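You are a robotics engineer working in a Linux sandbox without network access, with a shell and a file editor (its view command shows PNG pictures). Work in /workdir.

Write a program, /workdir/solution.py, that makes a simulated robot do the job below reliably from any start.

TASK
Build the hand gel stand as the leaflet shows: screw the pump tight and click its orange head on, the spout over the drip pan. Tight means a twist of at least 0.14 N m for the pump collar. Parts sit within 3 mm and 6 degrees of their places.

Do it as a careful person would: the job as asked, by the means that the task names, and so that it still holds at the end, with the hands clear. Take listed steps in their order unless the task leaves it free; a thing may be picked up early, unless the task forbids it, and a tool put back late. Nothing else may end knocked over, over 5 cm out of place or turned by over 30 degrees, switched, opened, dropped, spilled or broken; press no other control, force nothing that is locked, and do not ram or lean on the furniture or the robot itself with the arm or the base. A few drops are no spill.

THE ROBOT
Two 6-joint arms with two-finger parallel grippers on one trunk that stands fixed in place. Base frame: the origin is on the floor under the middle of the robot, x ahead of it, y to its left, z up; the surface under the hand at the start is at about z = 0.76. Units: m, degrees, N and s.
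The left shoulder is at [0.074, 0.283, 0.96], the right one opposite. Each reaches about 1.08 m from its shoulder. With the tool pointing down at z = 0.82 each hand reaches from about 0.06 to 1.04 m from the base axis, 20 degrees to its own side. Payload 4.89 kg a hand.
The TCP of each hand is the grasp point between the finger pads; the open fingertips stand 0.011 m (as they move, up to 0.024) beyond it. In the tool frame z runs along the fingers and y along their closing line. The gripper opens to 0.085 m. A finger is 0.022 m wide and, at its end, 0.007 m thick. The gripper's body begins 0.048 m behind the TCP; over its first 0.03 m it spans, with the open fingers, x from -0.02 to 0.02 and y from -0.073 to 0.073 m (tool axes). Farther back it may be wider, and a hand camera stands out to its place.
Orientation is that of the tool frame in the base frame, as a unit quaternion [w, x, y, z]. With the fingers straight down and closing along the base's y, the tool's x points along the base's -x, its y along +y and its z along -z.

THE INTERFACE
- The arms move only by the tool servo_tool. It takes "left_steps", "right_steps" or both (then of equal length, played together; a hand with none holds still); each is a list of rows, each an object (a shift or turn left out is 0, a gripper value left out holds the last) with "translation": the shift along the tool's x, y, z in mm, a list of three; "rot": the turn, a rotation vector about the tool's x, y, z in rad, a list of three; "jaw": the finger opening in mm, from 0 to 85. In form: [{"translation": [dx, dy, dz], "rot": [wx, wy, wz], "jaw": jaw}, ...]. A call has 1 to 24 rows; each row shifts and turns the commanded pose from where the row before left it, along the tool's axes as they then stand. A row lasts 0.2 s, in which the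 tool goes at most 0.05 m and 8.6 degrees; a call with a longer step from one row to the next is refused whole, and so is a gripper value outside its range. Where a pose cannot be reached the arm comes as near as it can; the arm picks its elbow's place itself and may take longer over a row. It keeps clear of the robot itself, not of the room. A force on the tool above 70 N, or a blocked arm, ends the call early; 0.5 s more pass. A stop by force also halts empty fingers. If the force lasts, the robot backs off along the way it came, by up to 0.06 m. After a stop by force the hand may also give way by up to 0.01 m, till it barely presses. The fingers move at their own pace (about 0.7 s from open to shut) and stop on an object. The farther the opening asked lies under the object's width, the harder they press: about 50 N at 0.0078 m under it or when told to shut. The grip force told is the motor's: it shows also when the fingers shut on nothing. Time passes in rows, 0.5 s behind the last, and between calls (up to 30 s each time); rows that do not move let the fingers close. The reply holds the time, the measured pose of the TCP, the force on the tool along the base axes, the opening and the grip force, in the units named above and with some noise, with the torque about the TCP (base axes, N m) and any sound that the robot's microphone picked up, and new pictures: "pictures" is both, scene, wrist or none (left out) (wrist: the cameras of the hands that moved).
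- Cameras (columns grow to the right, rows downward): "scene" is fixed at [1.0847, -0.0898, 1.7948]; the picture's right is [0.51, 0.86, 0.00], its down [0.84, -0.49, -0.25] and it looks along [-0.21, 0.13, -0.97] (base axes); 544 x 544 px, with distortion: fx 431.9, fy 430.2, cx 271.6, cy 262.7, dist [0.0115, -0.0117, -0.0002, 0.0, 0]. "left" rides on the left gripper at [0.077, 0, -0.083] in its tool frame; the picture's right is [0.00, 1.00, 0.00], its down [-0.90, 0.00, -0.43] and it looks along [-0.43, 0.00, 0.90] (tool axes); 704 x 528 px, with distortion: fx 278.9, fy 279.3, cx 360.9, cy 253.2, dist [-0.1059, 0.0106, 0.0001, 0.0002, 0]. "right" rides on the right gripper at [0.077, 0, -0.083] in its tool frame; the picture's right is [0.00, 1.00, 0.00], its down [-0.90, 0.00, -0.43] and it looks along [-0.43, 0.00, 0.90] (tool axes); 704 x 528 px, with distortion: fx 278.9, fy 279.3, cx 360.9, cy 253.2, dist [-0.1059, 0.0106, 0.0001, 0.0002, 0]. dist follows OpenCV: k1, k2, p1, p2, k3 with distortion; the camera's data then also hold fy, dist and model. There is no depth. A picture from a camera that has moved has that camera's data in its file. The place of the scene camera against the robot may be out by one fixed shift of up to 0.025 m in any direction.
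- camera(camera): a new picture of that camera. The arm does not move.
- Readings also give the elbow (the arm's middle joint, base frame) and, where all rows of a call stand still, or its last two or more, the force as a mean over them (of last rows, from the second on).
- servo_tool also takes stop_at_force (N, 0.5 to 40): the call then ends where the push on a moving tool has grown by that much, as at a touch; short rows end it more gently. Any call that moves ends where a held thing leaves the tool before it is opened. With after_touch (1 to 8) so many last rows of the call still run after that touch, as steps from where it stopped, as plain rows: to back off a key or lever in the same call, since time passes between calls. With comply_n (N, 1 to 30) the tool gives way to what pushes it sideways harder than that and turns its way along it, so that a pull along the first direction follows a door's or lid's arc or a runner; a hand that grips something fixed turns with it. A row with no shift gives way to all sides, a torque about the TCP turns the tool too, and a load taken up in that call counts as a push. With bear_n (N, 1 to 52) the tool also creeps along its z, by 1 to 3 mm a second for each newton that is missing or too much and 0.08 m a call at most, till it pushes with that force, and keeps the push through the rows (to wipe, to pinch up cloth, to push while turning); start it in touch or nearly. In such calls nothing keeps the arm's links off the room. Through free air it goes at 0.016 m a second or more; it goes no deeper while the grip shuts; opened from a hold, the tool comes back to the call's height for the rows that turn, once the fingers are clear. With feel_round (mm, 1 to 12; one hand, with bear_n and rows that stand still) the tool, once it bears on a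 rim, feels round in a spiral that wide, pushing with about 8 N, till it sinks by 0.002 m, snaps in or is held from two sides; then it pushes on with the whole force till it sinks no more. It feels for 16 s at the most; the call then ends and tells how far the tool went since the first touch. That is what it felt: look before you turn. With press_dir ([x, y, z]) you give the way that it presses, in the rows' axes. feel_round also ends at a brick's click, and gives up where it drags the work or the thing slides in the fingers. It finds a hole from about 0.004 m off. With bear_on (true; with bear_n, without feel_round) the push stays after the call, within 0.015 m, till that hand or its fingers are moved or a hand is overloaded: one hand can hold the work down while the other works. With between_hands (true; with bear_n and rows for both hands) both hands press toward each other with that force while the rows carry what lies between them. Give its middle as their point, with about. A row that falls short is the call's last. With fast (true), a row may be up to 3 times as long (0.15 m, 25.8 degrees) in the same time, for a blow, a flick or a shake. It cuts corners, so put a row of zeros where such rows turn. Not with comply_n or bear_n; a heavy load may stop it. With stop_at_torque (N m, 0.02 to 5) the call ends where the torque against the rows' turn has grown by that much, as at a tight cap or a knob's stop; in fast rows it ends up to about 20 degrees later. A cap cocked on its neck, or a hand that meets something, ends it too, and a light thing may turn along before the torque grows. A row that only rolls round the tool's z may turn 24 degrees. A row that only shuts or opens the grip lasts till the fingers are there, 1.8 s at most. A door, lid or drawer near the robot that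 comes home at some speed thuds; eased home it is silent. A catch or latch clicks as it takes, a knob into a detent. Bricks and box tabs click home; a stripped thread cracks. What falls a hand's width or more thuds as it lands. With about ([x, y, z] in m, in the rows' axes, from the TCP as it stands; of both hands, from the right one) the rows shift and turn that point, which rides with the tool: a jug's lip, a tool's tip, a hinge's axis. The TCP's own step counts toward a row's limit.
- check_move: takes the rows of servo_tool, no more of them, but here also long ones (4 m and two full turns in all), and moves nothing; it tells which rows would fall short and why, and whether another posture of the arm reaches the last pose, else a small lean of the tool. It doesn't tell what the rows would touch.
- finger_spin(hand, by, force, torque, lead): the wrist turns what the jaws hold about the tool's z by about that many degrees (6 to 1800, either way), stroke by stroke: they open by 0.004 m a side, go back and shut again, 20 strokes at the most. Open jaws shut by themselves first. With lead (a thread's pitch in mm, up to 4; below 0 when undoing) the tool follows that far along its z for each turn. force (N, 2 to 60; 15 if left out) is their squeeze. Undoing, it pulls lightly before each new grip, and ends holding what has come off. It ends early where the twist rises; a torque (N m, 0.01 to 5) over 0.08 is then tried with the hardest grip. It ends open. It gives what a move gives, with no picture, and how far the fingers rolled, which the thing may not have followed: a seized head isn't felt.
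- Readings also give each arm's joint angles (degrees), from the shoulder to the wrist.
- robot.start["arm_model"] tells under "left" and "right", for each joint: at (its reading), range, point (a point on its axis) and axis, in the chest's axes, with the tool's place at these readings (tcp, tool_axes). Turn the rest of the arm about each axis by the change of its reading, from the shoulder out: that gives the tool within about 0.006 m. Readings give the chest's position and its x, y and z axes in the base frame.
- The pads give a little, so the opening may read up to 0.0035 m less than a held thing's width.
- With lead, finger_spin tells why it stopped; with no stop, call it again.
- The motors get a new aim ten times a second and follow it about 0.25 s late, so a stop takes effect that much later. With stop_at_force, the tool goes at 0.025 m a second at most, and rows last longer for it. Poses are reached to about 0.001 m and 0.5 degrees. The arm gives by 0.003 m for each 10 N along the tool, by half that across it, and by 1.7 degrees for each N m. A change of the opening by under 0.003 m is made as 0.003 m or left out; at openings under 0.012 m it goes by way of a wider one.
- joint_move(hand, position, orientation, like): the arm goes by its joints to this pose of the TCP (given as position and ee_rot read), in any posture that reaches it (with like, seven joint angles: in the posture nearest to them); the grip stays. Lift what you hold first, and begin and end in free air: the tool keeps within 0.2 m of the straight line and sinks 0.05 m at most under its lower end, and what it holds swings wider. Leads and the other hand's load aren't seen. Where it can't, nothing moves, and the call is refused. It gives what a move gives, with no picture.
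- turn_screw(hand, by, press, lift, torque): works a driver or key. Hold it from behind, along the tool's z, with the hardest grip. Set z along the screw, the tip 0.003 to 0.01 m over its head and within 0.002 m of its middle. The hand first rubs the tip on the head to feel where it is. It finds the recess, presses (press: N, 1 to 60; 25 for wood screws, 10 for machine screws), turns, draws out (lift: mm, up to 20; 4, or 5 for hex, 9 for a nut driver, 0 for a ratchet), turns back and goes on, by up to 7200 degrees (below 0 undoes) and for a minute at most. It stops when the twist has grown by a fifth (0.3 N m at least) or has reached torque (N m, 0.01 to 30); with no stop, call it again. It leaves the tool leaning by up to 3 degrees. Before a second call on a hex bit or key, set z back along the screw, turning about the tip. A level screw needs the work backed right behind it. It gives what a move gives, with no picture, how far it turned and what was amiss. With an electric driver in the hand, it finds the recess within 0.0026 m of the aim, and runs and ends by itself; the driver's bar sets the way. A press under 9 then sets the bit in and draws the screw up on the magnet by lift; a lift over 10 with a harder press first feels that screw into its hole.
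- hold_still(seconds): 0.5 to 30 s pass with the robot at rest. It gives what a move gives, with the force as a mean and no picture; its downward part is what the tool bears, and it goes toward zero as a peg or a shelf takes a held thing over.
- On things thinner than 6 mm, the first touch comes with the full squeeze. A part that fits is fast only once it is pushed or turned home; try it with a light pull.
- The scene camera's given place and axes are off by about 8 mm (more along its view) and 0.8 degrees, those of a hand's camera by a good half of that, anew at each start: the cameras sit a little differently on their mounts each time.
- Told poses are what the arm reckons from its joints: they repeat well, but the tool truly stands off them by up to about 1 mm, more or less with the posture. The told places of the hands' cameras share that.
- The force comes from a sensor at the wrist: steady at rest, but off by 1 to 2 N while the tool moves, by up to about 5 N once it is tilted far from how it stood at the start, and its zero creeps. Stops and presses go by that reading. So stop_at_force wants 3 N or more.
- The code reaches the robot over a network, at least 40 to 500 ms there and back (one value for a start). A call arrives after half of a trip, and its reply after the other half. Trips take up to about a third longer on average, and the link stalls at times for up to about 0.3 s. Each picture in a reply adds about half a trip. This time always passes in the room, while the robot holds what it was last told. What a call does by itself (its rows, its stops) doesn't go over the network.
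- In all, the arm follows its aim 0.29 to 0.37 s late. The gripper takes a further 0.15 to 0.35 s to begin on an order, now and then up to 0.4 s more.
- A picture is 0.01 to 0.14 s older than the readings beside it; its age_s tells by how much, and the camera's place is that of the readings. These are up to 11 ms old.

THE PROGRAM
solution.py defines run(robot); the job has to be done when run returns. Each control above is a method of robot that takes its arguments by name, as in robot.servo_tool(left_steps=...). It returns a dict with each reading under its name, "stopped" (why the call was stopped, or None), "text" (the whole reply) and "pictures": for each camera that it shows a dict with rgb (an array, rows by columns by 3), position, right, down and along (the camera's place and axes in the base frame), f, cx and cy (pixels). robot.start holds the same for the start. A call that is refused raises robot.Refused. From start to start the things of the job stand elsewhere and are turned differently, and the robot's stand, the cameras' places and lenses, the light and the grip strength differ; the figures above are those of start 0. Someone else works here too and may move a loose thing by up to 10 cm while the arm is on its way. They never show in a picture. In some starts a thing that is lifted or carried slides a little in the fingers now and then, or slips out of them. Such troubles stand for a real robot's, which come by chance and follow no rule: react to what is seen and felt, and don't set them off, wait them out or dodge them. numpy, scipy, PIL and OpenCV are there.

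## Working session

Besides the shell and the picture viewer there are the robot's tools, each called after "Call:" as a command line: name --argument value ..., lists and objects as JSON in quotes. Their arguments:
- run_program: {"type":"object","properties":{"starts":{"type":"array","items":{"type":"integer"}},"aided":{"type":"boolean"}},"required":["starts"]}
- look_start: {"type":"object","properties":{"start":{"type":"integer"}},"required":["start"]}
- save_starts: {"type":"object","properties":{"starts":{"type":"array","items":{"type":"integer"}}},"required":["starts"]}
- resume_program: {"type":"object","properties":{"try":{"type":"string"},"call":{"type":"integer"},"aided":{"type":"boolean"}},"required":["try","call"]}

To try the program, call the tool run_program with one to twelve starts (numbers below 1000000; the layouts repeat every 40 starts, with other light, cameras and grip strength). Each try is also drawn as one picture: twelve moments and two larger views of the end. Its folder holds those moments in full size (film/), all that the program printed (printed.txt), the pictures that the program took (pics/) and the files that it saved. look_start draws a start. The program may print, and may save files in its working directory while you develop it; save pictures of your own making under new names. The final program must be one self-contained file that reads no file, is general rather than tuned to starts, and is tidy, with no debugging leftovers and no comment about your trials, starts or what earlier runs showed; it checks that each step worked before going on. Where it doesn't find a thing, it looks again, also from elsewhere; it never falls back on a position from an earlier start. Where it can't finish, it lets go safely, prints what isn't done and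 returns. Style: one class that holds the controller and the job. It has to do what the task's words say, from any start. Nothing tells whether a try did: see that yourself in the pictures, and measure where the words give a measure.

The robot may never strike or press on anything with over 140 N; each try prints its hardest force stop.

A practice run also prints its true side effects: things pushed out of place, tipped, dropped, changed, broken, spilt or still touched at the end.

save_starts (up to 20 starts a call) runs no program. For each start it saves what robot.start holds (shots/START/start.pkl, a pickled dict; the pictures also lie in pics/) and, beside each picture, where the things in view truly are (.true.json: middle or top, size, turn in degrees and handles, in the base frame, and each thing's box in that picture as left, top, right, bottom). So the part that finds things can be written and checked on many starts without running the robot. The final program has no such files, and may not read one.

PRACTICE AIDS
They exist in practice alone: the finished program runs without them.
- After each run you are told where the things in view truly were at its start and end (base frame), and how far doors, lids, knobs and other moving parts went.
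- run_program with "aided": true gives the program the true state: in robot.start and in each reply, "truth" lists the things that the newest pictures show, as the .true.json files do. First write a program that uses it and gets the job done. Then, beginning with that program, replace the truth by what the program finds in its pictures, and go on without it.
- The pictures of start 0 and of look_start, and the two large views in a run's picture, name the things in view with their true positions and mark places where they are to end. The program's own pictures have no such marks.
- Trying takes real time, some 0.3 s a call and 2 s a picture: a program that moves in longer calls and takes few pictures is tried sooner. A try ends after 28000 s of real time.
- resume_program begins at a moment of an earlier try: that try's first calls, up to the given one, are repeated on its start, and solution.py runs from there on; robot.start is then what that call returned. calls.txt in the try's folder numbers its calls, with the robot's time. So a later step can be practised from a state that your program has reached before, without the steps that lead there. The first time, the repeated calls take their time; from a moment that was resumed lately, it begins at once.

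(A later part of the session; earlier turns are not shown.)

```bash
cd /workdir; grep -n "" runs/049_start102/log.txt | sed -n '/MARK ring/,$p' | cut -c1-230 | head -40; tail -32 runs/049_start102/moves.txt | cut -c1-200
```

```text
92:[304 791] MARK ring
93:[308 801]   locate ring right 0.88/1003 [ 650.2 -311.4  770.9] moved 0.1 tilt 0.3 err[ 0.4 -1.  -0.4]
94:[313 811]   leg ring right final w 29.6 cost 15 tilt 30>30 last 0.88/423 all 0.88 [ 0.1  0.1  0.1  0.2 -0.1 -0. ]
95:[318 822]   hold ring gap 30.0/18 | 0.83/389 [-0.1 -0.3  0.  -0.5  0.2 -0.2] | 0.84/386 [-0.3 -0.3  0.3 -0.6  0.2 -0.3] err[ 0.8 -0.3 -0.3]
96:[324 833]   hold ring gap 30.0/17 | 0.81/395 [ 0.3  0.5  0.  -0.   0.2 -0.2] | 0.81/396 [ 0.8  0.4 -0.6  0.   0.2 -0.2] err[-0.5 -0.7 -0.3]
97:[324 833]   measure 2 | foot 0.79/272 [ 0.5  0.3 -0. ] err[-0.  -1.7  0.6] | post 0.79/390 [-0.2 -0.1 -0.4  0.1 -0.   1. ] err[-0.  -1.6 -0.7] | bottle 0.78/663 [-0.  -0.2 -0.2  0.   0.  -0.7] err[-0.1 -1.5 -0.6]
98:[326 836]   hold ring gap 30.0/18 | 0.84/395 [-0.   0.  -0.  -0.1  0.   0.1] | 0.84/395 [-0.   0.  -0.1 -0.1  0.1  0.1] err[-0.7 -0.8 -0.5]
99:[326 836]   measure 3 | foot 0.83/532 [ 0.  -0.4  0. ] err[-0.  -1.3  0.6] | post 0.76/524 [-0.3  0.1 -0.4  0.1  0.   0.4] err[-0.  -1.4 -0.7] | bottle 0.76/1120 [-0.1  0.1 -0.4  0.   0.1 -0.8] err[-0.1 -1.5 -0.7]
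100:[333 859]   lower ring aside [0. 0.] h 0.1 off [-0.5 -0.5] F [0.6 0.5 1. ] stop
101:[335 863] MARK ring
102:[340 876]   measure 2 | foot 0.70/464 [-0.6 -0.1  0.1] err[ 0.5 -1.3  0.6] | ring 0.79/606 [ 0.2  1.4  0.5  0.1  0.7 -1. ] err[ 0.4 -1.2  0.4]
103:[340 876] CHECK ring True [0.9 0.2 1.2]
104:[340 876] MARK pump
105:[347 903]   locate pump left 0.83/528 [715.4  95.7 787.5] moved 1.4 tilt 90.2 err[ 1.1  1.7 -0.5]
106:[350 912]   leg pump left final w 33.8 cost 20 tilt 23>75 last 0.81/276 all 0.82 [-0.1 -0.1  0.  -0.   0.   0. ]
107:[355 924]   hold pump gap 33.6/17 | 0.61/254 [ 0.   0.3 -0.1 -0.2 -1.1  0. ] | 0.63/261 [-0.1  0.3  0.7 -0.4 -4.3 -0. ] | 0.71/260 [-2.5  0.3  2.2 -0.5 -1.3 -0.1] err[ 0.5  1.  -0.6]
108:[357 932] TROUBLE the left arm did not get through: None ['install', 'insert', 'line_up', 'photograph', 'travel']
109:[376 971] MARK put back
110:[378 974] STOPPED stopped in row 5 (left hand): the force on the tool passed its limit at 85 N (the readings are from after the stop); the commanded pose is now the measured one
111:[378 974] END cpu 122 rss 290 ['pan', 'grid', 'post', 'cradle', 'sleeve', 'bottle', 'ring']
343 897.3 l 20 travel photograph [699.   93.1 898. ] gap 40.0/0 F [-0.9  0.1  2.3] M -0.22 0.06 -0.13  
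344 898.9 l 4 line settle [699.1  93.4 898.9] gap 40.0/0 F [-1.1  0.1  2.3] M -0.22 0.02 -0.16  
346 903.4 l 16 travel photograph [725.1 105.8 900.7] gap 40.0/0 F [0.1 0.4 0.3] M -0.06 0.07 0.01  
348 908.6 l 3 set_jaw come_in [725.1 105.8 900.7] gap 46.0/0 F [0.1 0.4 0.3] M -0.05 0.06 0.00  
349 912.4 l 15 travel come_in [740.6  76.6 851.6] gap 46.0/0 F [ 0.5 -0.   0.2] M 0.04 0.04 0.00  
351 913.9 l 2 line reach [739.4  77.7 846.3] gap 46.0/0 F [0.7 0.  0.6] M 0.03 0.07 0.01  
352 918.5 l 19 line reach [723.3  87.3 805.9] gap 46.0/0 F [ 0.6 -0.2  0.6] M 0.05 0.08 0.02  
353 920.7 l 3 set_jaw pick [723.3  87.3 806. ] gap 33.6/17 F [ 0.6 -0.1  1.6] M 0.07 0.04 -0.02  
354 923.7 l 11 line pick [723.3  86.8 850.5] gap 33.6/17 F [ 0.3  0.  -0.1] M 0.04 0.04 -0.04  
356 930.3 l 24 travel photograph [ 726.1  -58.8 1052.4] gap 33.6/17 F [-1.   1.3  3.2] M -0.37 0.39 -0.24  
357 931.9 l 10 travel photograph [ 690.8  -89.2 1071.8] gap 33.6/18 F [-1.4  2.   3.7] M -0.43 0.49 -0.36  
358 933.3 l 24 travel put_down [ 691.9  -90.8 1087.1] gap 33.6/17 F [-1.4  1.3  4. ] M -0.40 0.55 -0.27  
359 934.8 l 22 travel put_down [ 692.   -90.7 1087.3] gap 33.6/17 F [-1.4  1.6  3.6] M -0.40 0.49 -0.30  
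360 936.2 l 22 travel put_down [ 692.   -90.7 1087.3] gap 33.6/17 F [-1.6  1.5  3.7] M -0.40 0.50 -0.30  
361 937.6 l 22 travel put_down [ 692.   -90.7 1087.3] gap 33.6/17 F [-1.8  1.3  3.7] M -0.39 0.49 -0.31  
362 938.9 l 22 travel put_down [ 692.   -90.7 1087.3] gap 33.6/16 F [-1.7  1.2  3.7] M -0.38 0.49 -0.27  
363 940.4 l 22 travel put_down [ 692.   -90.7 1087.3] gap 33.6/17 F [-1.7  1.6  3.6] M -0.39 0.47 -0.33  
364 941.8 l 22 travel put_down [ 692.   -90.7 1087.3] gap 33.6/17 F [-1.7  1.3  3.8] M -0.39 0.50 -0.30  
365 943.2 l 22 travel put_down [ 692.   -90.7 1087.3] gap 33.6/17 F [-1.7  1.2  3.3] M -0.36 0.45 -0.28  
366 944.6 l 22 travel put_down [ 692.   -90.7 1087.3] gap 33.6/17 F [-1.8  1.5  3.8] M -0.41 0.50 -0.34  
367 946.1 l 22 travel put_down [ 692.   -90.7 1087.3] gap 33.6/17 F [-1.5  1.3  3.7] M -0.39 0.50 -0.29  
368 947.5 l 22 travel put_down [ 692.   -90.7 1087.3] gap 33.6/17 F [-1.7  1.6  3.7] M -0.40 0.49 -0.33  
369 948.9 l 22 travel put_down [ 692.   -90.7 1087.3] gap 33.6/17 F [-1.5  1.4  3.7] M -0.40 0.51 -0.30  
370 950.4 l 22 travel put_down [ 692.   -90.7 1087.3] gap 33.6/17 F [-1.7  1.5  3.4] M -0.38 0.47 -0.32  
371 951.8 l 22 travel put_down [ 692.   -90.7 1087.3] gap 33.6/17 F [-1.6  1.4  3.7] M -0.40 0.50 -0.30  
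372 957.4 l 24 line finish [ 692.   -90.7 1016.2] gap 33.6/17 F [-1.5  1.7  5. ] M -0.49 0.65 -0.30  
373 963.0 l 24 line finish [692.7 -90.1 943.7] gap 33.6/17 F [-1.9  1.9  4.2] M -0.46 0.52 -0.37  
374 968.1 l 24 line finish [692.4 -90.3 885.4] gap 33.6/17 F [-1.6  1.7  4.8] M -0.40 0.50 -0.34 stopped in row 22 (left hand): the force on the tool changed by as much as was asked; the commanded pos
375 969.9 l 3 set_jaw let_go [692.3 -90.3 885.5] gap 46.0/0 F [-1.6  1.8  4.2] M -0.41 0.53 -0.31  
376 970.8 l 9 line back_out [688.3 -92.7 886.7] gap 46.0/0 F [-1.4  2.1  3.8] M -0.39 0.50 -0.36  
377 972.3 l 24 travel park [688.4 -92.6 886.4] gap 46.0/0 F [-1.2  1.7  3.6] M -0.41 0.49 -0.30  
378 973.8 l 10 travel park [641.6 -45.8 836.5] gap 46.4/0 F [-0.8  0.7  5.7] M -0.31 0.49 -0.33 stopped in row 5 (left hand): the force on the tool passed its limit at 85 N (the readings are from afte
```

View /workdir/runs/049_start102/film.png

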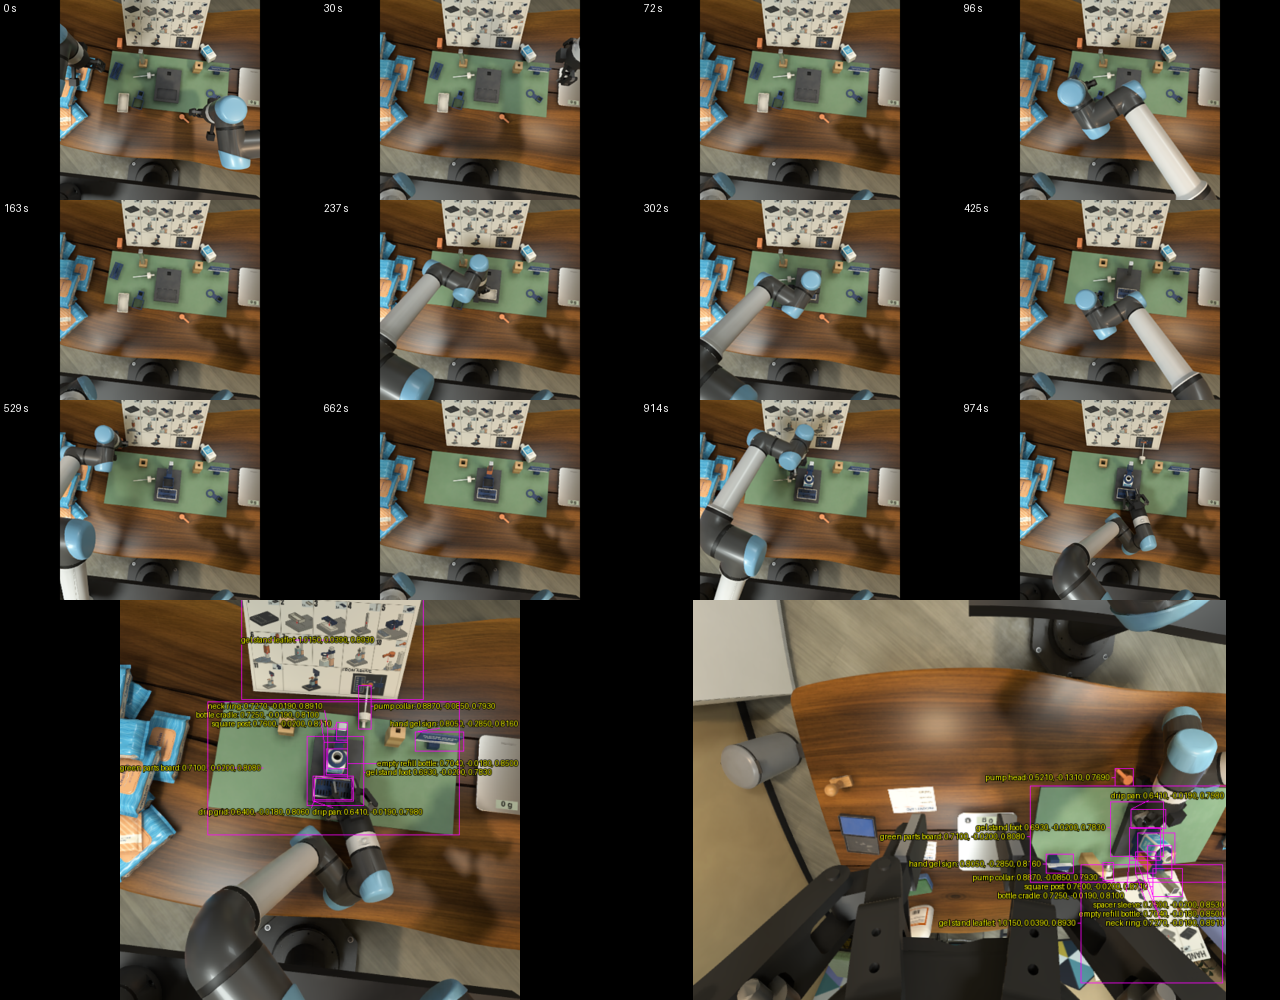

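```bash
cd /workdir && cat > solution.py <<'EOF'
import numpy as np
def run(robot):
    s=robot.start
    print({k:v for k,v in s.items() if k not in('pictures','truth','arm_model')})
    for name,row in (('x',{'translation':[20,0,0]}),('-x',{'translation':[-20,0,0]}),('y',{'translation':[0,20,0]}),('-y',{'translation':[0,-20,0]}),('z',{'translation':[0,0,20]}),('-z',{'translation':[0,0,-20]}),
                     ('rx',{'rot':[.1,0,0]}),('-rx',{'rot':[-.1,0,0]}),('ry',{'rot':[0,.1,0]}),('-ry',{'rot':[0,-.1,0]}),('rz',{'rot':[0,0,.1]}),('-rz',{'rot':[0,0,-.1]})):
        print(name,robot.check_move(left_steps=[row])['text'][:400])
EOF
grep -h "did not get through" runs/04[0-4]_*/log.txt | cut -c1-160
```

```text
[353 899] TROUBLE the right arm did not get through: None ['install', 'check', 'check', 'inspect', 'photograph', 'travel']
```

Call:
resume_program --try "049_start102" --call 359 --aided true

```text
start 102: the program ran to its end; ended at 937 s after 12 calls; force stops 0; side effects: gs pump is still touched; picture: runs/050_start102/film.png
truly, at the start (base frame, m): drip pan middle [0.569, 0.21, 0.781], turned -176.0 degrees; drip grid middle [0.744, 0.275, 0.785], turned -12.0 degrees; square post middle [0.805, 0.13, 0.866], turned -90.0 degrees; bottle cradle middle [0.594, 0.126, 0.786], turned -99.0 degrees; spacer sleeve middle [0.912, 0.281, 0.774], turned -87.0 degrees; empty refill bottle middle [0.912, -0.221, 0.788], turned 126.0 degrees; neck ring middle [0.666, -0.282, 0.781], turned 150.0 degrees; hand gel sign middle [0.805, -0.285, 0.816], turned -90.0 degrees; pump collar middle [0.731, 0.118, 0.788], turned 161.0 degrees; pump head middle [0.521, -0.131, 0.769], turned -35.0 degrees; wet wipe pack middle [0.602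, 0.509, 0.836], turned -7.0 degrees; gel stand foot middle [0.693, -0.02, 0.783], turned -90.0 degrees; wet wipe pack middle [0.692, 0.565, 0.876], turned -87.0 degrees; wet wipe pack middle [0.708, 0.462, 0.785], turned -4.0 degrees; green parts board middle [0.71, -0.02, 0.808], turned -90.0 degrees; travel wipe sachet middle [0.453, 0.538, 0.815], turned -78.0 degrees
truly, at the end (base frame, m): drip pan middle [0.642, -0.02, 0.798], turned -90.0 degrees; drip grid middle [0.642, -0.021, 0.806], turned -90.0 degrees; square post middle [0.76, -0.021, 0.871], turned -90.0 degrees; bottle cradle middle [0.725, -0.021, 0.81], turned -90.0 degrees; spacer sleeve middle [0.76, -0.021, 0.853], turned -90.0 degrees; empty refill bottle middle [0.704, -0.02, 0.85], turned 89.0 degrees; neck ring middle [0.727, -0.021, 0.891], turned -91.0 degrees; hand gel sign middle [0.805, -0.285, 0.816], turned -90.0 degrees; pump collar middle [0.707, -0.082, 1.057], turned -61.0 degrees; pump head middle [0.521, -0.131, 0.769], turned -35.0 degrees; gel stand foot middle [0.693, -0.02, 0.783], turned -90.0 degrees; green parts board middle [0.71, -0.02, 0.808], turned -90.0 degrees; gel stand leaflet middle [1.015, 0.039, 0.893], turned -87.0 degrees
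truly, parts that move: kitchen scale tare button slides from 0 (shut) to 2 (open) mm: -0 at the start, -0 to -0 on the way, -0 at the end
]\nchest position: [-0.0001, 0.0, 0.96]\nchest axes: [[1.0, 0.0, 0.0], [0.0, 1.0, 0.0], [0.0, 0.0, 1.0]]", 'clock': 934.8, 'left_position': [0.6919, -0.0906, 1.0872], 'left_ee_rot': [0.572, -0.188, 0.782, 0.164], 'left_wrist_force': [-1.4, 1.6, 3.6], 'left_ft_torque': [-0.4, 0.49, -0.3], 'left_finger_gap': 0.0336, 'left_finger_force': 17.0, 'left_joint angles': [45.2, 47.1, 0.0, 66.4, 154.1, 157.3, 44.6], 'left_elbow': [0.274, 0.1939, 1.2491], 'left hand out of reach, approached as far as the arm can': "row 1 (row 1: the arm would meet the robot's body; short by 0.037 m and 0.0 degrees)", 'right_position': [0.4002, -0.56, 1.2001], 'right_ee_rot': [0.0, 0.0, 1.0, -0.003], 'right_wrist_force': [-0.3, 0.5, -0.6], 'right_ft_torque': [-0.06, -0.02, 0.01], 'right_finger_gap': 0.0416, 'right_finger_force': 0.1, 'right_joint angles': [-43.6, -19.4, 0.0, 97.5, 78.3, 90.2, -43.5], 'right_elbow': [-0.0379, -0.317, 1.3609], "left joints allow a turn about the tool's z of": [130.0, 0.0], 'chest position': [-0.0001, 0.0, 0.96], 'chest axes': [[1.0, 0.0, 0.0], [0.0, 1.0, 0.0], [0.0, 0.0, 1.0]]}
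x left hand would fall short: row 1 (row 1: the arm would meet the robot's body; short by 0.02 m and 0.0 degrees; no clear posture reaches the last pose from here; it does with the tool turned by [-4.0, -2.0, -14.0] degrees about the base axes)
-x every row is in reach
y every row is in reach
-y left hand would fall short: row 1 (row 1: the arm would meet the robot's body; short by 0.02 m and 0.0 degrees; no clear posture reaches the last pose from here; it does with the tool turned by [-4.0, -2.0, -14.0] degrees about the base axes)
z every row is in reach
-z left hand would fall short: row 1 (row 1: the arm would meet the robot's body; short by 0.02 m and 0.0 degrees; no clear posture reaches the last pose from here; it does with the tool turned by [-4.0, -2.0, -14.0] degrees about the base axes)
rx every row is in reach
-rx left hand would fall short: row 1 (row 1: the arm would meet the robot's body; short by 0.0 m and 6.0 degrees; no clear posture reaches the last pose from here; it does with the tool turned by [-4.0, -2.0, -14.0] degrees about the base axes)
ry every row is in reach
-ry every row is in reach
rz every row is in reach
-rz left hand would fall short: row 1 (row 1: the arm would meet the robot's body; short by 0.0 m and 6.0 degrees; no clear posture reaches the last pose from here; it does with the tool turned by [-3.0, -3.0, -14.0] degrees about the base axes)
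```

```bash
cd /workdir; ls; wc -l src/*.py; cat dev/build.sh
```

```text
dev
lay
mk.sh
pics
runs
shots
solution.py
src
start0
tmp
   286 src/a_model.py
   155 src/b_arm.py
   164 src/c_fit.py
   277 src/d_find.py
   201 src/m_move.py
    71 src/n_look.py
   138 src/o_search.py
   144 src/p_plan.py
   345 src/q_hand.py
   127 src/r_job.py
  1908 total
#!/bin/bash
# build.sh [lab]: solution.py from src, with the logging harness appended on request
cd /workdir; if [ "$1" = lab ]; then shift; cat src/[a-z]_*.py dev/draw.py dev/lab.py "$@" > solution.py; else cat src/[a-z]_*.py > solution.py; fi
```

```bash
cd /workdir; cat src/b_arm.py src/m_move.py
```

```text
# ------------------------------------------------------------------------------------------------------- robot
SIDES = {'left': -1, 'right': 1}
JOINT_LOW = np.array([-75, -40, 14, -62, 18, -170])
JOINT_HIGH = np.array([50, 108, 152, 200, 162, 170])
CAMERA = pose((77, 0, -82.7), np.c_[Y, -X, Z]) @ turn(X, -25.5)
DOWN = turn(Y, 180)


def joints(side, tool):
    """Joint angles for tool poses (elbow up); NaN where the arm does not reach."""
    s, z = SIDES[side], tool[..., :3, 2]
    wrist = tool[..., :3, 3] - 242 * z - (60, -420 * s, 960)
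    with np.errstate(invalid='ignore'):
        swing = np.arctan2(wrist[..., 1], wrist[..., 0]) - np.arcsin(134 * s / norm(wrist[..., :2], axis=-1))
        out = np.stack([np.cos(swing), np.sin(swing), 0 * swing], -1)
        across = np.cross(Z, out)
        link = unit(np.cross(z, across))
        reach, height = ((wrist - 100 * link) * out).sum(-1), (wrist - 100 * link)[..., 2]
        elbow = np.arccos((reach ** 2 + height ** 2 - 425 ** 2 - 392 ** 2) / (2 * 425 * 392))
        lift = np.arctan2(reach, height) - np.arctan2(392 * np.sin(elbow), 425 + 392 * np.cos(elbow))
        pitch = lift + elbow + np.arctan2(link[..., 2], (link * out).sum(-1))
        x = tool[..., :3, 0]
        roll = s * np.arctan2((x * np.cross(link, z)).sum(-1), -(x * link).sum(-1))
        q = np.degrees(np.stack([s * swing, lift, elbow, pitch, np.arccos(s * (z * across).sum(-1)), roll], -1))
        return np.where(((q > JOINT_LOW) & (q < JOINT_HIGH)).all(-1, keepdims=True), q, np.nan)


def forward(side, q):
    """Tool poses for joint angles, and balls (x, y, z, radius) that cover the arm."""
    s = SIDES[side]
    swing, lift, elbow, pitch, yaw, roll = np.moveaxis(np.radians(q)[..., None], -2, 0)
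    out = np.cos(swing) * X + np.sin(s * swing) * Y
    across = np.cross(Z, out)
    shoulder = np.array([60, -420 * s, 960])
    knee = shoulder + 425 * (out * np.sin(lift) + Z * np.cos(lift))
    end = knee + 392 * (out * np.sin(lift + elbow) + Z * np.cos(lift + elbow))
    link = out * np.cos(lift + elbow - pitch) - Z * np.sin(lift + elbow - pitch)
    first = end + 134 * s * across
    wrist = first + 100 * link
    z = s * np.cos(yaw) * across + np.sin(yaw) * np.cross(across, link)
    x = -np.cos(roll) * link + np.sin(s * roll) * np.cross(link, z)
    inward = s * across
    bars = [(shoulder + 138 * inward, knee + 138 * inward, 12, 56), (knee + 138 * inward, knee, 1, 104),
            (knee + 46 * inward, knee, 2, 63), (knee + 7 * inward, end + 7 * inward, 14, 50),
            (end - 20 * inward, first, 6, 46), (first - 20 * link, wrist + 20 * link, 6, 45)]
    balls = [np.concatenate([a + t * (b - a), radius + 0 * swing], -1)
             for a, b, count, radius in bars for t in np.linspace(0, 1, count)]
    return pose(wrist + 242 * z, np.stack([x, np.cross(z, x), z], -1)), np.stack(balls, -2)


def fingertip(gap):
    """How far the fingertips stand beyond the TCP."""
    return np.sqrt(57.1 ** 2 - (gap / 2 - 5) ** 2) - 33.1


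def hand_balls(gap):
    """Balls that cover the hand, in the tool frame; those of the fingers come first."""
    tip, half = fingertip(gap), gap / 2
    knuckle = np.interp(gap, (0, 25, 50, 85), (54, 58, 61, 64)), np.interp(gap, (0, 25, 50, 85), (-62, -67, -74, -85))
    bars = [((-10, 0, 10), (half + 1, tip - 1), (half + 6, tip - 1), 2, 1),
            ((-7.3, 0, 7.3), (half + 3.75, tip - 4), (half + 3.75, tip - 17), 3, 3.75),
            ((-5, 5), (half + 6.5, tip - 24), (half + 6.5, tip - 42), 3, 6.5),
            ((-11, 11), (half + 20, tip - 45), knuckle, 3, 10), ((-11, 11), (45, -90), (30, -95), 2, 12),
            ((-12, 0, 12), (13, -78), (half + 7, tip - 46), 4, 7), ((-10, 10), (10, -58), (30, -62), 2, 11),
            ((-47,), (7, -96), (7, -108), 2, 16), ((55, 80), (0, -104), (0, -104), 1, 25),
            ((88,), (5, -92), (5, -116), 2, 14), ((0,), (0, -112), (0, -262), 6, 44)]
    balls = [(x, side * y, z, radius) for xs, a, b, count, radius in bars for y, z in np.linspace(a, b, count)
             for x in xs for side in ((-1, 1) if y else (1,))]
    return np.array(balls)


FINGER_BALLS = 42
LEAST_ROOM = (1.8, 4)


def carry(T, balls):
    moved = apply(T, balls[:, :3])
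    return np.concatenate([moved, np.broadcast_to(balls[:, 3:], moved.shape[:-1] + (1,))], -1)


def clearance(balls, obstacles, enough=30.0, floor=TABLE):
    """The distance of each ball from the table and from the obstacles, a list of (shape, pose)."""
    points, radius = np.ascontiguousarray(balls[..., :3]).reshape(-1, 3), balls[..., 3].ravel()
    gap = np.minimum(points[:, 2] - radius - floor, enough)
    square = np.einsum('ij,ij->i', points, points)
    for shape, T in obstacles:
        middle = apply(T, shape.middle)
        top = middle[2] + abs(T[2, :3]) @ (shape.high - shape.middle)
        close = square - 2 * points @ middle + middle @ middle < (shape.radius + enough + radius) ** 2
        near = np.flatnonzero(close & (points[:, 2] - radius < top + enough))
        if len(near):
            gap[near] = np.minimum(gap[near], distance(shape, apply(inv(T), points[near])) - radius[near])
    return gap.reshape(balls.shape[:-1])


def room_for(side, tools, balls, obstacles, enough=30.0):
    """The clearance of the fingers and that of all the rest at tool poses; none where the arm does not reach."""
    q = joints(side, tools)
    room = np.zeros((len(tools), 2))
    good = ~np.isnan(q[:, 0])
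    if good.any():
        gaps = clearance(np.concatenate([carry(tools[good], balls), forward(side, q[good])[1]], 1), obstacles, enough)
        room[good] = np.c_[gaps[:, :FINGER_BALLS].min(1), gaps[:, FINGER_BALLS:].min(1)]
    return room


def opening_for(width):
    return max(width + 12, 17)


def make_grasps(name, scant=False):
    """Ways to hold a part: the tool's pose in its frame, the width, what speaks against the hold (a push from below
    turns the part, or it blocks the camera), and whether it serves to fit the part.  With scant there are many more,
    also those that take it by its very edge."""
    shape, grasps = SHAPES[name], []
    for axis, width, spots, firm in PARTS[name].grips:
        tip = fingertip(width)
        tilts = turn(Y, np.arange(0, 360, 7.5 if scant else 15.0))
        ways = np.concatenate([align(Y, axis) @ tilts @ turn(Z, flip) for flip in (0, 180)])
        held = (pose(spots)[:, None] @ ways).reshape(-1, 1, 4, 4) @ pose(np.outer(np.arange(7, -10, -2) - tip, Z))
        shut, alone = hand_balls(width + 2), [(shape, np.eye(4))]
        good = clearance(carry(held, shut[:FINGER_BALLS]), alone, 5, -np.inf).min(-1) > 0.4
        good[good] = clearance(carry(held[good], shut[FINGER_BALLS:]), alone, 5, -np.inf).min(-1) > 3
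        for back in (0, 12, 25, 40):
            coming = carry(held[good] @ pose(-back * Z), hand_balls(opening_for(width)))
            good[good] = clearance(coming, alone, 5, -np.inf).min(-1) > 2.5
        raised = good & (apply(held, shut[:FINGER_BALLS, :3])[..., 2].min(-1) > shape.low[2] + 4)
        deepest = np.any([some & (some.cumsum(1) == 1) for some in (good, raised)], 0)
        pad = lattice(np.arange(-10, 11, 2), 0, tip - np.arange(1, 36, 2))
        for tool in held[good if scant else deepest]:
            touch = np.all([inside(shape, apply(tool, pad + s * (width / 2 - 0.5) * Y)) for s in (-1, 1)], 0)
            if touch.sum() >= (4 if scant else 8):
                contact = apply(tool, pad[touch])
                middle = contact.mean(0)
                strain = (10 + abs(np.cross(middle, Z) @ axis)) / norm(contact - middle, axis=1).mean()
                strain += (45 / distance(shape, apply(tool, CAMERA[None, :3, 3]))[0]) ** 4
                grasps.append((tool, width, strain, firm and not scant))
    return np.array(grasps, [('tool', float, (4, 4)), ('width', float), ('strain', float), ('firm', bool)])


def awkwardness(side, tools, room):
    """What speaks against tool poses: their tilt, little room for fingers and hand, and joints near their ends."""
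    q = joints(side, tools)
    cost = (angle_between(tools[..., :3, 2], -Z) / 40) ** 2 + ((6, 16) / np.maximum(room, 0.1)).sum(-1)
    cost += (25 / q[..., 2]) ** 2 + ((q[..., 4] - 90) / 65) ** 4 + (q[..., 5] / 170) ** 4
    return np.where((room > LEAST_ROOM).all(-1), cost, np.inf)


def around(points, distance):
    """Tool poses from which a hand's camera looks at one of the points."""
    ways = [DOWN] + [turn(Z, a) @ turn(Y, tilt) @ DOWN for tilt in (25, 45, 60) for a in range(0, 360, 30)]
    cameras = (np.array(ways)[:, None] @ turn(Z, np.arange(0, 360, 45.0))).reshape(-1, 4, 4)
    return (pose(points)[:, None] @ cameras @ pose(-distance * Z) @ turn(X, -16) @ inv(CAMERA)).reshape(-1, 4, 4)


# --------------------------------------------------------------------------------------------------------- job
STAND_OFF = 50.0
CLOSE_OFF = 30.0
LIFT = 45.0
SQUEEZE = 2.5
TIGHT = 0.2
PECKS = sorted(lattice(*[np.arange(-2, 3) * 1.1] * 2, 0), key=norm)[:13]
SLIDES = lattice((-7, 0, 7), 0, (0, 6, 12), 0, (-10, 0, 10), 0)
TROUBLE = RuntimeError, ValueError, LookupError


class GelStand:
    """The controller and the job.  A step that fails raises an error, and is tried anew."""

    def __init__(self, robot):
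        self.robot, self.state = robot, dict(robot.start)
        self.mounts = {side: np.zeros(6) for side in SIDES}
        self.greens = {side: np.log((115, 145, 118)) for side in SIDES}
        self.grasps = {name: make_grasps(name) for name in PARTS}
        self.lenses = robot.start['pictures']
        self.aim = {side: self.tool(side) for side in SIDES}
        self.things = {}  # the pose of each thing whose place is known
        self.surveyed = False
        self.lost = {}  # each part that has to be looked for, with its last pose if it had one
        self.unseen = None  # the height up to which there may be things that are not known
        self.built = []
        self.picks = {name: collections.Counter() for name in PARTS}  # how often by which arm and across which width
        self.leaflet_home = None
        self.working = 'left'  # the arm that has the room above the table
        self.tight = False
        self.clicked = False
        self.held = None
        self.random = np.random.default_rng(0)

    # ------------------------------------------------------------------------------------------------ readings
    def command(self, control, **arguments):
        try:
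            self.state = getattr(self.robot, control)(**arguments)
        except self.robot.Refused as refusal:
            raise RuntimeError(f'{control} was refused: {refusal}') from refusal
        return self.state

    def tool(self, side):
        rotation = Rotation.from_quat(np.roll(self.state[side + '_ee_rot'], -1)).as_matrix()
        return pose(1000 * np.array(self.state[side + '_position']), rotation)

    def angles(self, side):
        return np.delete(self.state[side + '_joint angles'], 2)

    def gap(self, side):
        return float(np.clip(1000 * self.state[side + '_finger_gap'], 0, 85))

    def gripping(self, side):
        return self.state[side + '_finger_force'] > 4 and self.gap(side) > 1

    def force(self, side):
        return np.array(self.state.get(side + '_mean force') or self.state[side + '_wrist_force'])

    def load(self, side):
        """Balls that cover the hand and what it holds, in the tool frame."""
        balls = hand_balls(self.gap(side))
        if self.held and self.held.side == side:
            return np.r_[balls, carry(self.held.pose, SHAPES[self.held.name].balls)]
        return balls

    def loose(self):
        return [name for name in PARTS if name in self.things and name not in self.built]

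    def scenery(self, *without):
        """The known things, as (shape, pose)."""
        return [(SHAPES[name], T) for name, T in self.things.items() if name not in without]

    def obstacles(self, *without):
        """All on the table that an arm has to keep clear of."""
        found = self.scenery(*without)
        found += [(SHAPES[room], self.things[name]) for name, room in (('board', 'beside'), ('leaflet', 'easel'))
                  if name in self.things and name not in without]
        return found + ([(SHAPES['unseen room'], pose(self.unseen * Z))] if self.unseen else [])

    # -------------------------------------------------------------------------------------------------- motion
    def follow(self, side, path, jaw=None, rest=3, **options):
        """Moves the tool through poses, a row for each, and lets it come to rest.  Tells what stopped it."""
        rows, aims = [], [self.aim[side]]
        for goal in path:
            step = untwist(inv(aims[-1]) @ goal)
            shift, rot = step[:3].round(1), np.radians(step[3:]).round(3)
            rows.append({'translation': shift.tolist(), 'rot': rot.tolist()})
            aims.append(aims[-1] @ twist(np.r_[shift, np.degrees(rot)]))
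        rows, aims = rows + [{} for _ in range(rest)], aims + aims[-1:] * rest
        if jaw is not None:
            rows[0]['jaw'] = float(jaw)
        for first in range(0, len(rows), 24):
            stopped = self.command('servo_tool', **{side + '_steps': rows[first:first + 24]}, **options)['stopped']
            self.aim[side] = aims[min(first + 24, len(rows))]
            if stopped:  # the rows go on from where the tool stands; its turn is read less finely than it is set
                tool = self.tool(side)
                steady = apart(tool, self.aim[side])[1] < 0.7
                self.aim[side] = pose(tool[:3, 3], self.aim[side][:3, :3]) if steady else tool
            if self.held and not self.gripping(self.held.side):
                raise RuntimeError(f'the {self.held.name} is not in the hand')
            if stopped:
                return stopped
        return None

    def line(self, side, goal, step=20.0, **options):
        length, angle = apart(self.aim[side], goal)
        count = int(max(length / step, angle / 6)) + 1
        return self.follow(side, between(self.aim[side], goal, np.arange(1, count + 1) / count), **options)

    def settle(self, side, within=0.8):
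        """In free air: takes out what the tool stands off its aim."""
        goal = self.aim[side]
        for _ in range(2):
            length, angle = apart(self.tool(side), goal)
            if length > within or angle > 0.6:
                self.aim[side] = self.tool(side) if angle > 0.6 else pose(self.tool(side)[:3, 3], goal[:3, :3])
                self.line(side, goal)

    def set_jaw(self, side, opening):
        self.follow(side, [], jaw=opening, rest=3)

    def route(self, side, goal):
        """A free way for the arm to a tool pose, or None: straight pieces in joint space, by way of higher poses."""
        ends = np.array([self.tool(side), goal])
        inward = unit((np.array([60, -420 * SIDES[side], 0]) - ends[:, :3, 3]) * (1, 1, 0))
        vias = [pose(up * Z + back * inward) @ ends for up in (50, 110, 190, 280) for back in (0, 120)]
        vias += [ends @ pose(-60 * Z), pose(lattice((450, 650), (-250, 0, 250), 1200)) @ DOWN]
        nodes = np.r_[[self.angles(side), joints(side, goal)], joints(side, np.concatenate(vias))]
        if np.isnan(nodes[1, 0]):
            return None
        balls = self.load(side)
        obstacles = self.obstacles() + [(SHAPES['hand room'], self.tool(other)) for other in SIDES if other != side]

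        def probe(q):
            tools, arm = forward(side, q)
            return tools, clearance(np.concatenate([carry(tools, balls), arm], 1), obstacles).min(1)

        at_ends = probe(nodes[:2])[1]
        if at_ends[1] < 0:
            return None
        for wanted, extra in ((22, 0), (12, 20), (5, 40)):
            strays = nodes[self.random.integers(0, 2, extra)]
            strays += self.random.normal((0, -12, 0, 0, 0, 0), (15, 12, 15, 30, 25, 60), (extra, 6))
            q = np.r_[nodes, np.clip(strays, JOINT_LOW, JOINT_HIGH)]
            q = q[~np.isnan(q[:, 0])]
            q = q[(probe(q)[1] > wanted) | (np.arange(len(q)) < 2)]
            lengths = norm((q[:, None] - q) * (2, 2, 1.5, 1, 1, 0.5), axis=2) + 8
            pieces = {}
            while True:
                total, before = dijkstra(lengths, indices=0, return_predecessors=True)
                if np.isinf(total[1]):
                    break
                way = [1]
                while way[0]:
                    way.insert(0, before[way[0]])
                for a, b in zip(way, way[1:]):
                    if (a, b) not in pieces:
                        count = int(abs((q[a] - q[b]) * (1, 1, 0.8, 0.5, 0.5, 0.3)).max() / 0.6) + 2
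                        tools, room = pieces[a, b] = probe(np.linspace(q[a], q[b], count))
                        away = norm(tools[:, None, :3, 3] - ends[:, :3, 3], axis=2)
                        if (room < np.minimum((at_ends - 1.5 + 0.15 * away).min(1), wanted)).any():
                            lengths[a, b] = lengths[b, a] = np.inf
                            break
                else:
                    return [pieces[pair] for pair in zip(way, way[1:])]
        return None

    def travel(self, side, goal, way=None):
        """Takes the tool to a pose along a free way, the slower the nearer it comes to things."""
        path, way = [], way or self.route(side, goal)
        if not way:
            raise RuntimeError(f'there is no free way for the {side} arm')
        for tools, room in way:
            steps = inv(tools[:-1]) @ tools[1:]
            turned = np.degrees(Rotation.from_matrix(steps[:, :3, :3]).magnitude())
            pace = np.clip(room[1:] / 30, 0.3, 1)
            effort = np.r_[0, np.cumsum(np.maximum(norm(steps[:, :3, 3], axis=1) / 42, turned / 7.5) / pace + 1e-6)]
            marks = np.interp(np.linspace(0, effort[-1], int(effort[-1]) + 2)[1:], effort, np.arange(len(tools)))
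            for mark in marks:
                k = min(int(mark), len(steps) - 1)
                path.append(between(tools[k], tools[k + 1], mark - k))
            path.append(tools[-1])
        stopped = self.follow(side, path, rest=2)
        if stopped or max(apart(self.tool(side), goal)) > 12:
            self.aim[side] = self.tool(side)
            raise RuntimeError(f'the {side} arm did not get through: {stopped}')
        self.settle(side, 1.5)

    def park(self, side):
        goal = pose((400, -560 * SIDES[side], 1200)) @ DOWN
        if apart(self.tool(side), goal)[0] > 20:
            self.travel(side, goal)

    def use(self, side):
        """Gives an arm the room above the table."""
        self.working = side
        for other in SIDES:
            if other != side:
                self.park(other)
```

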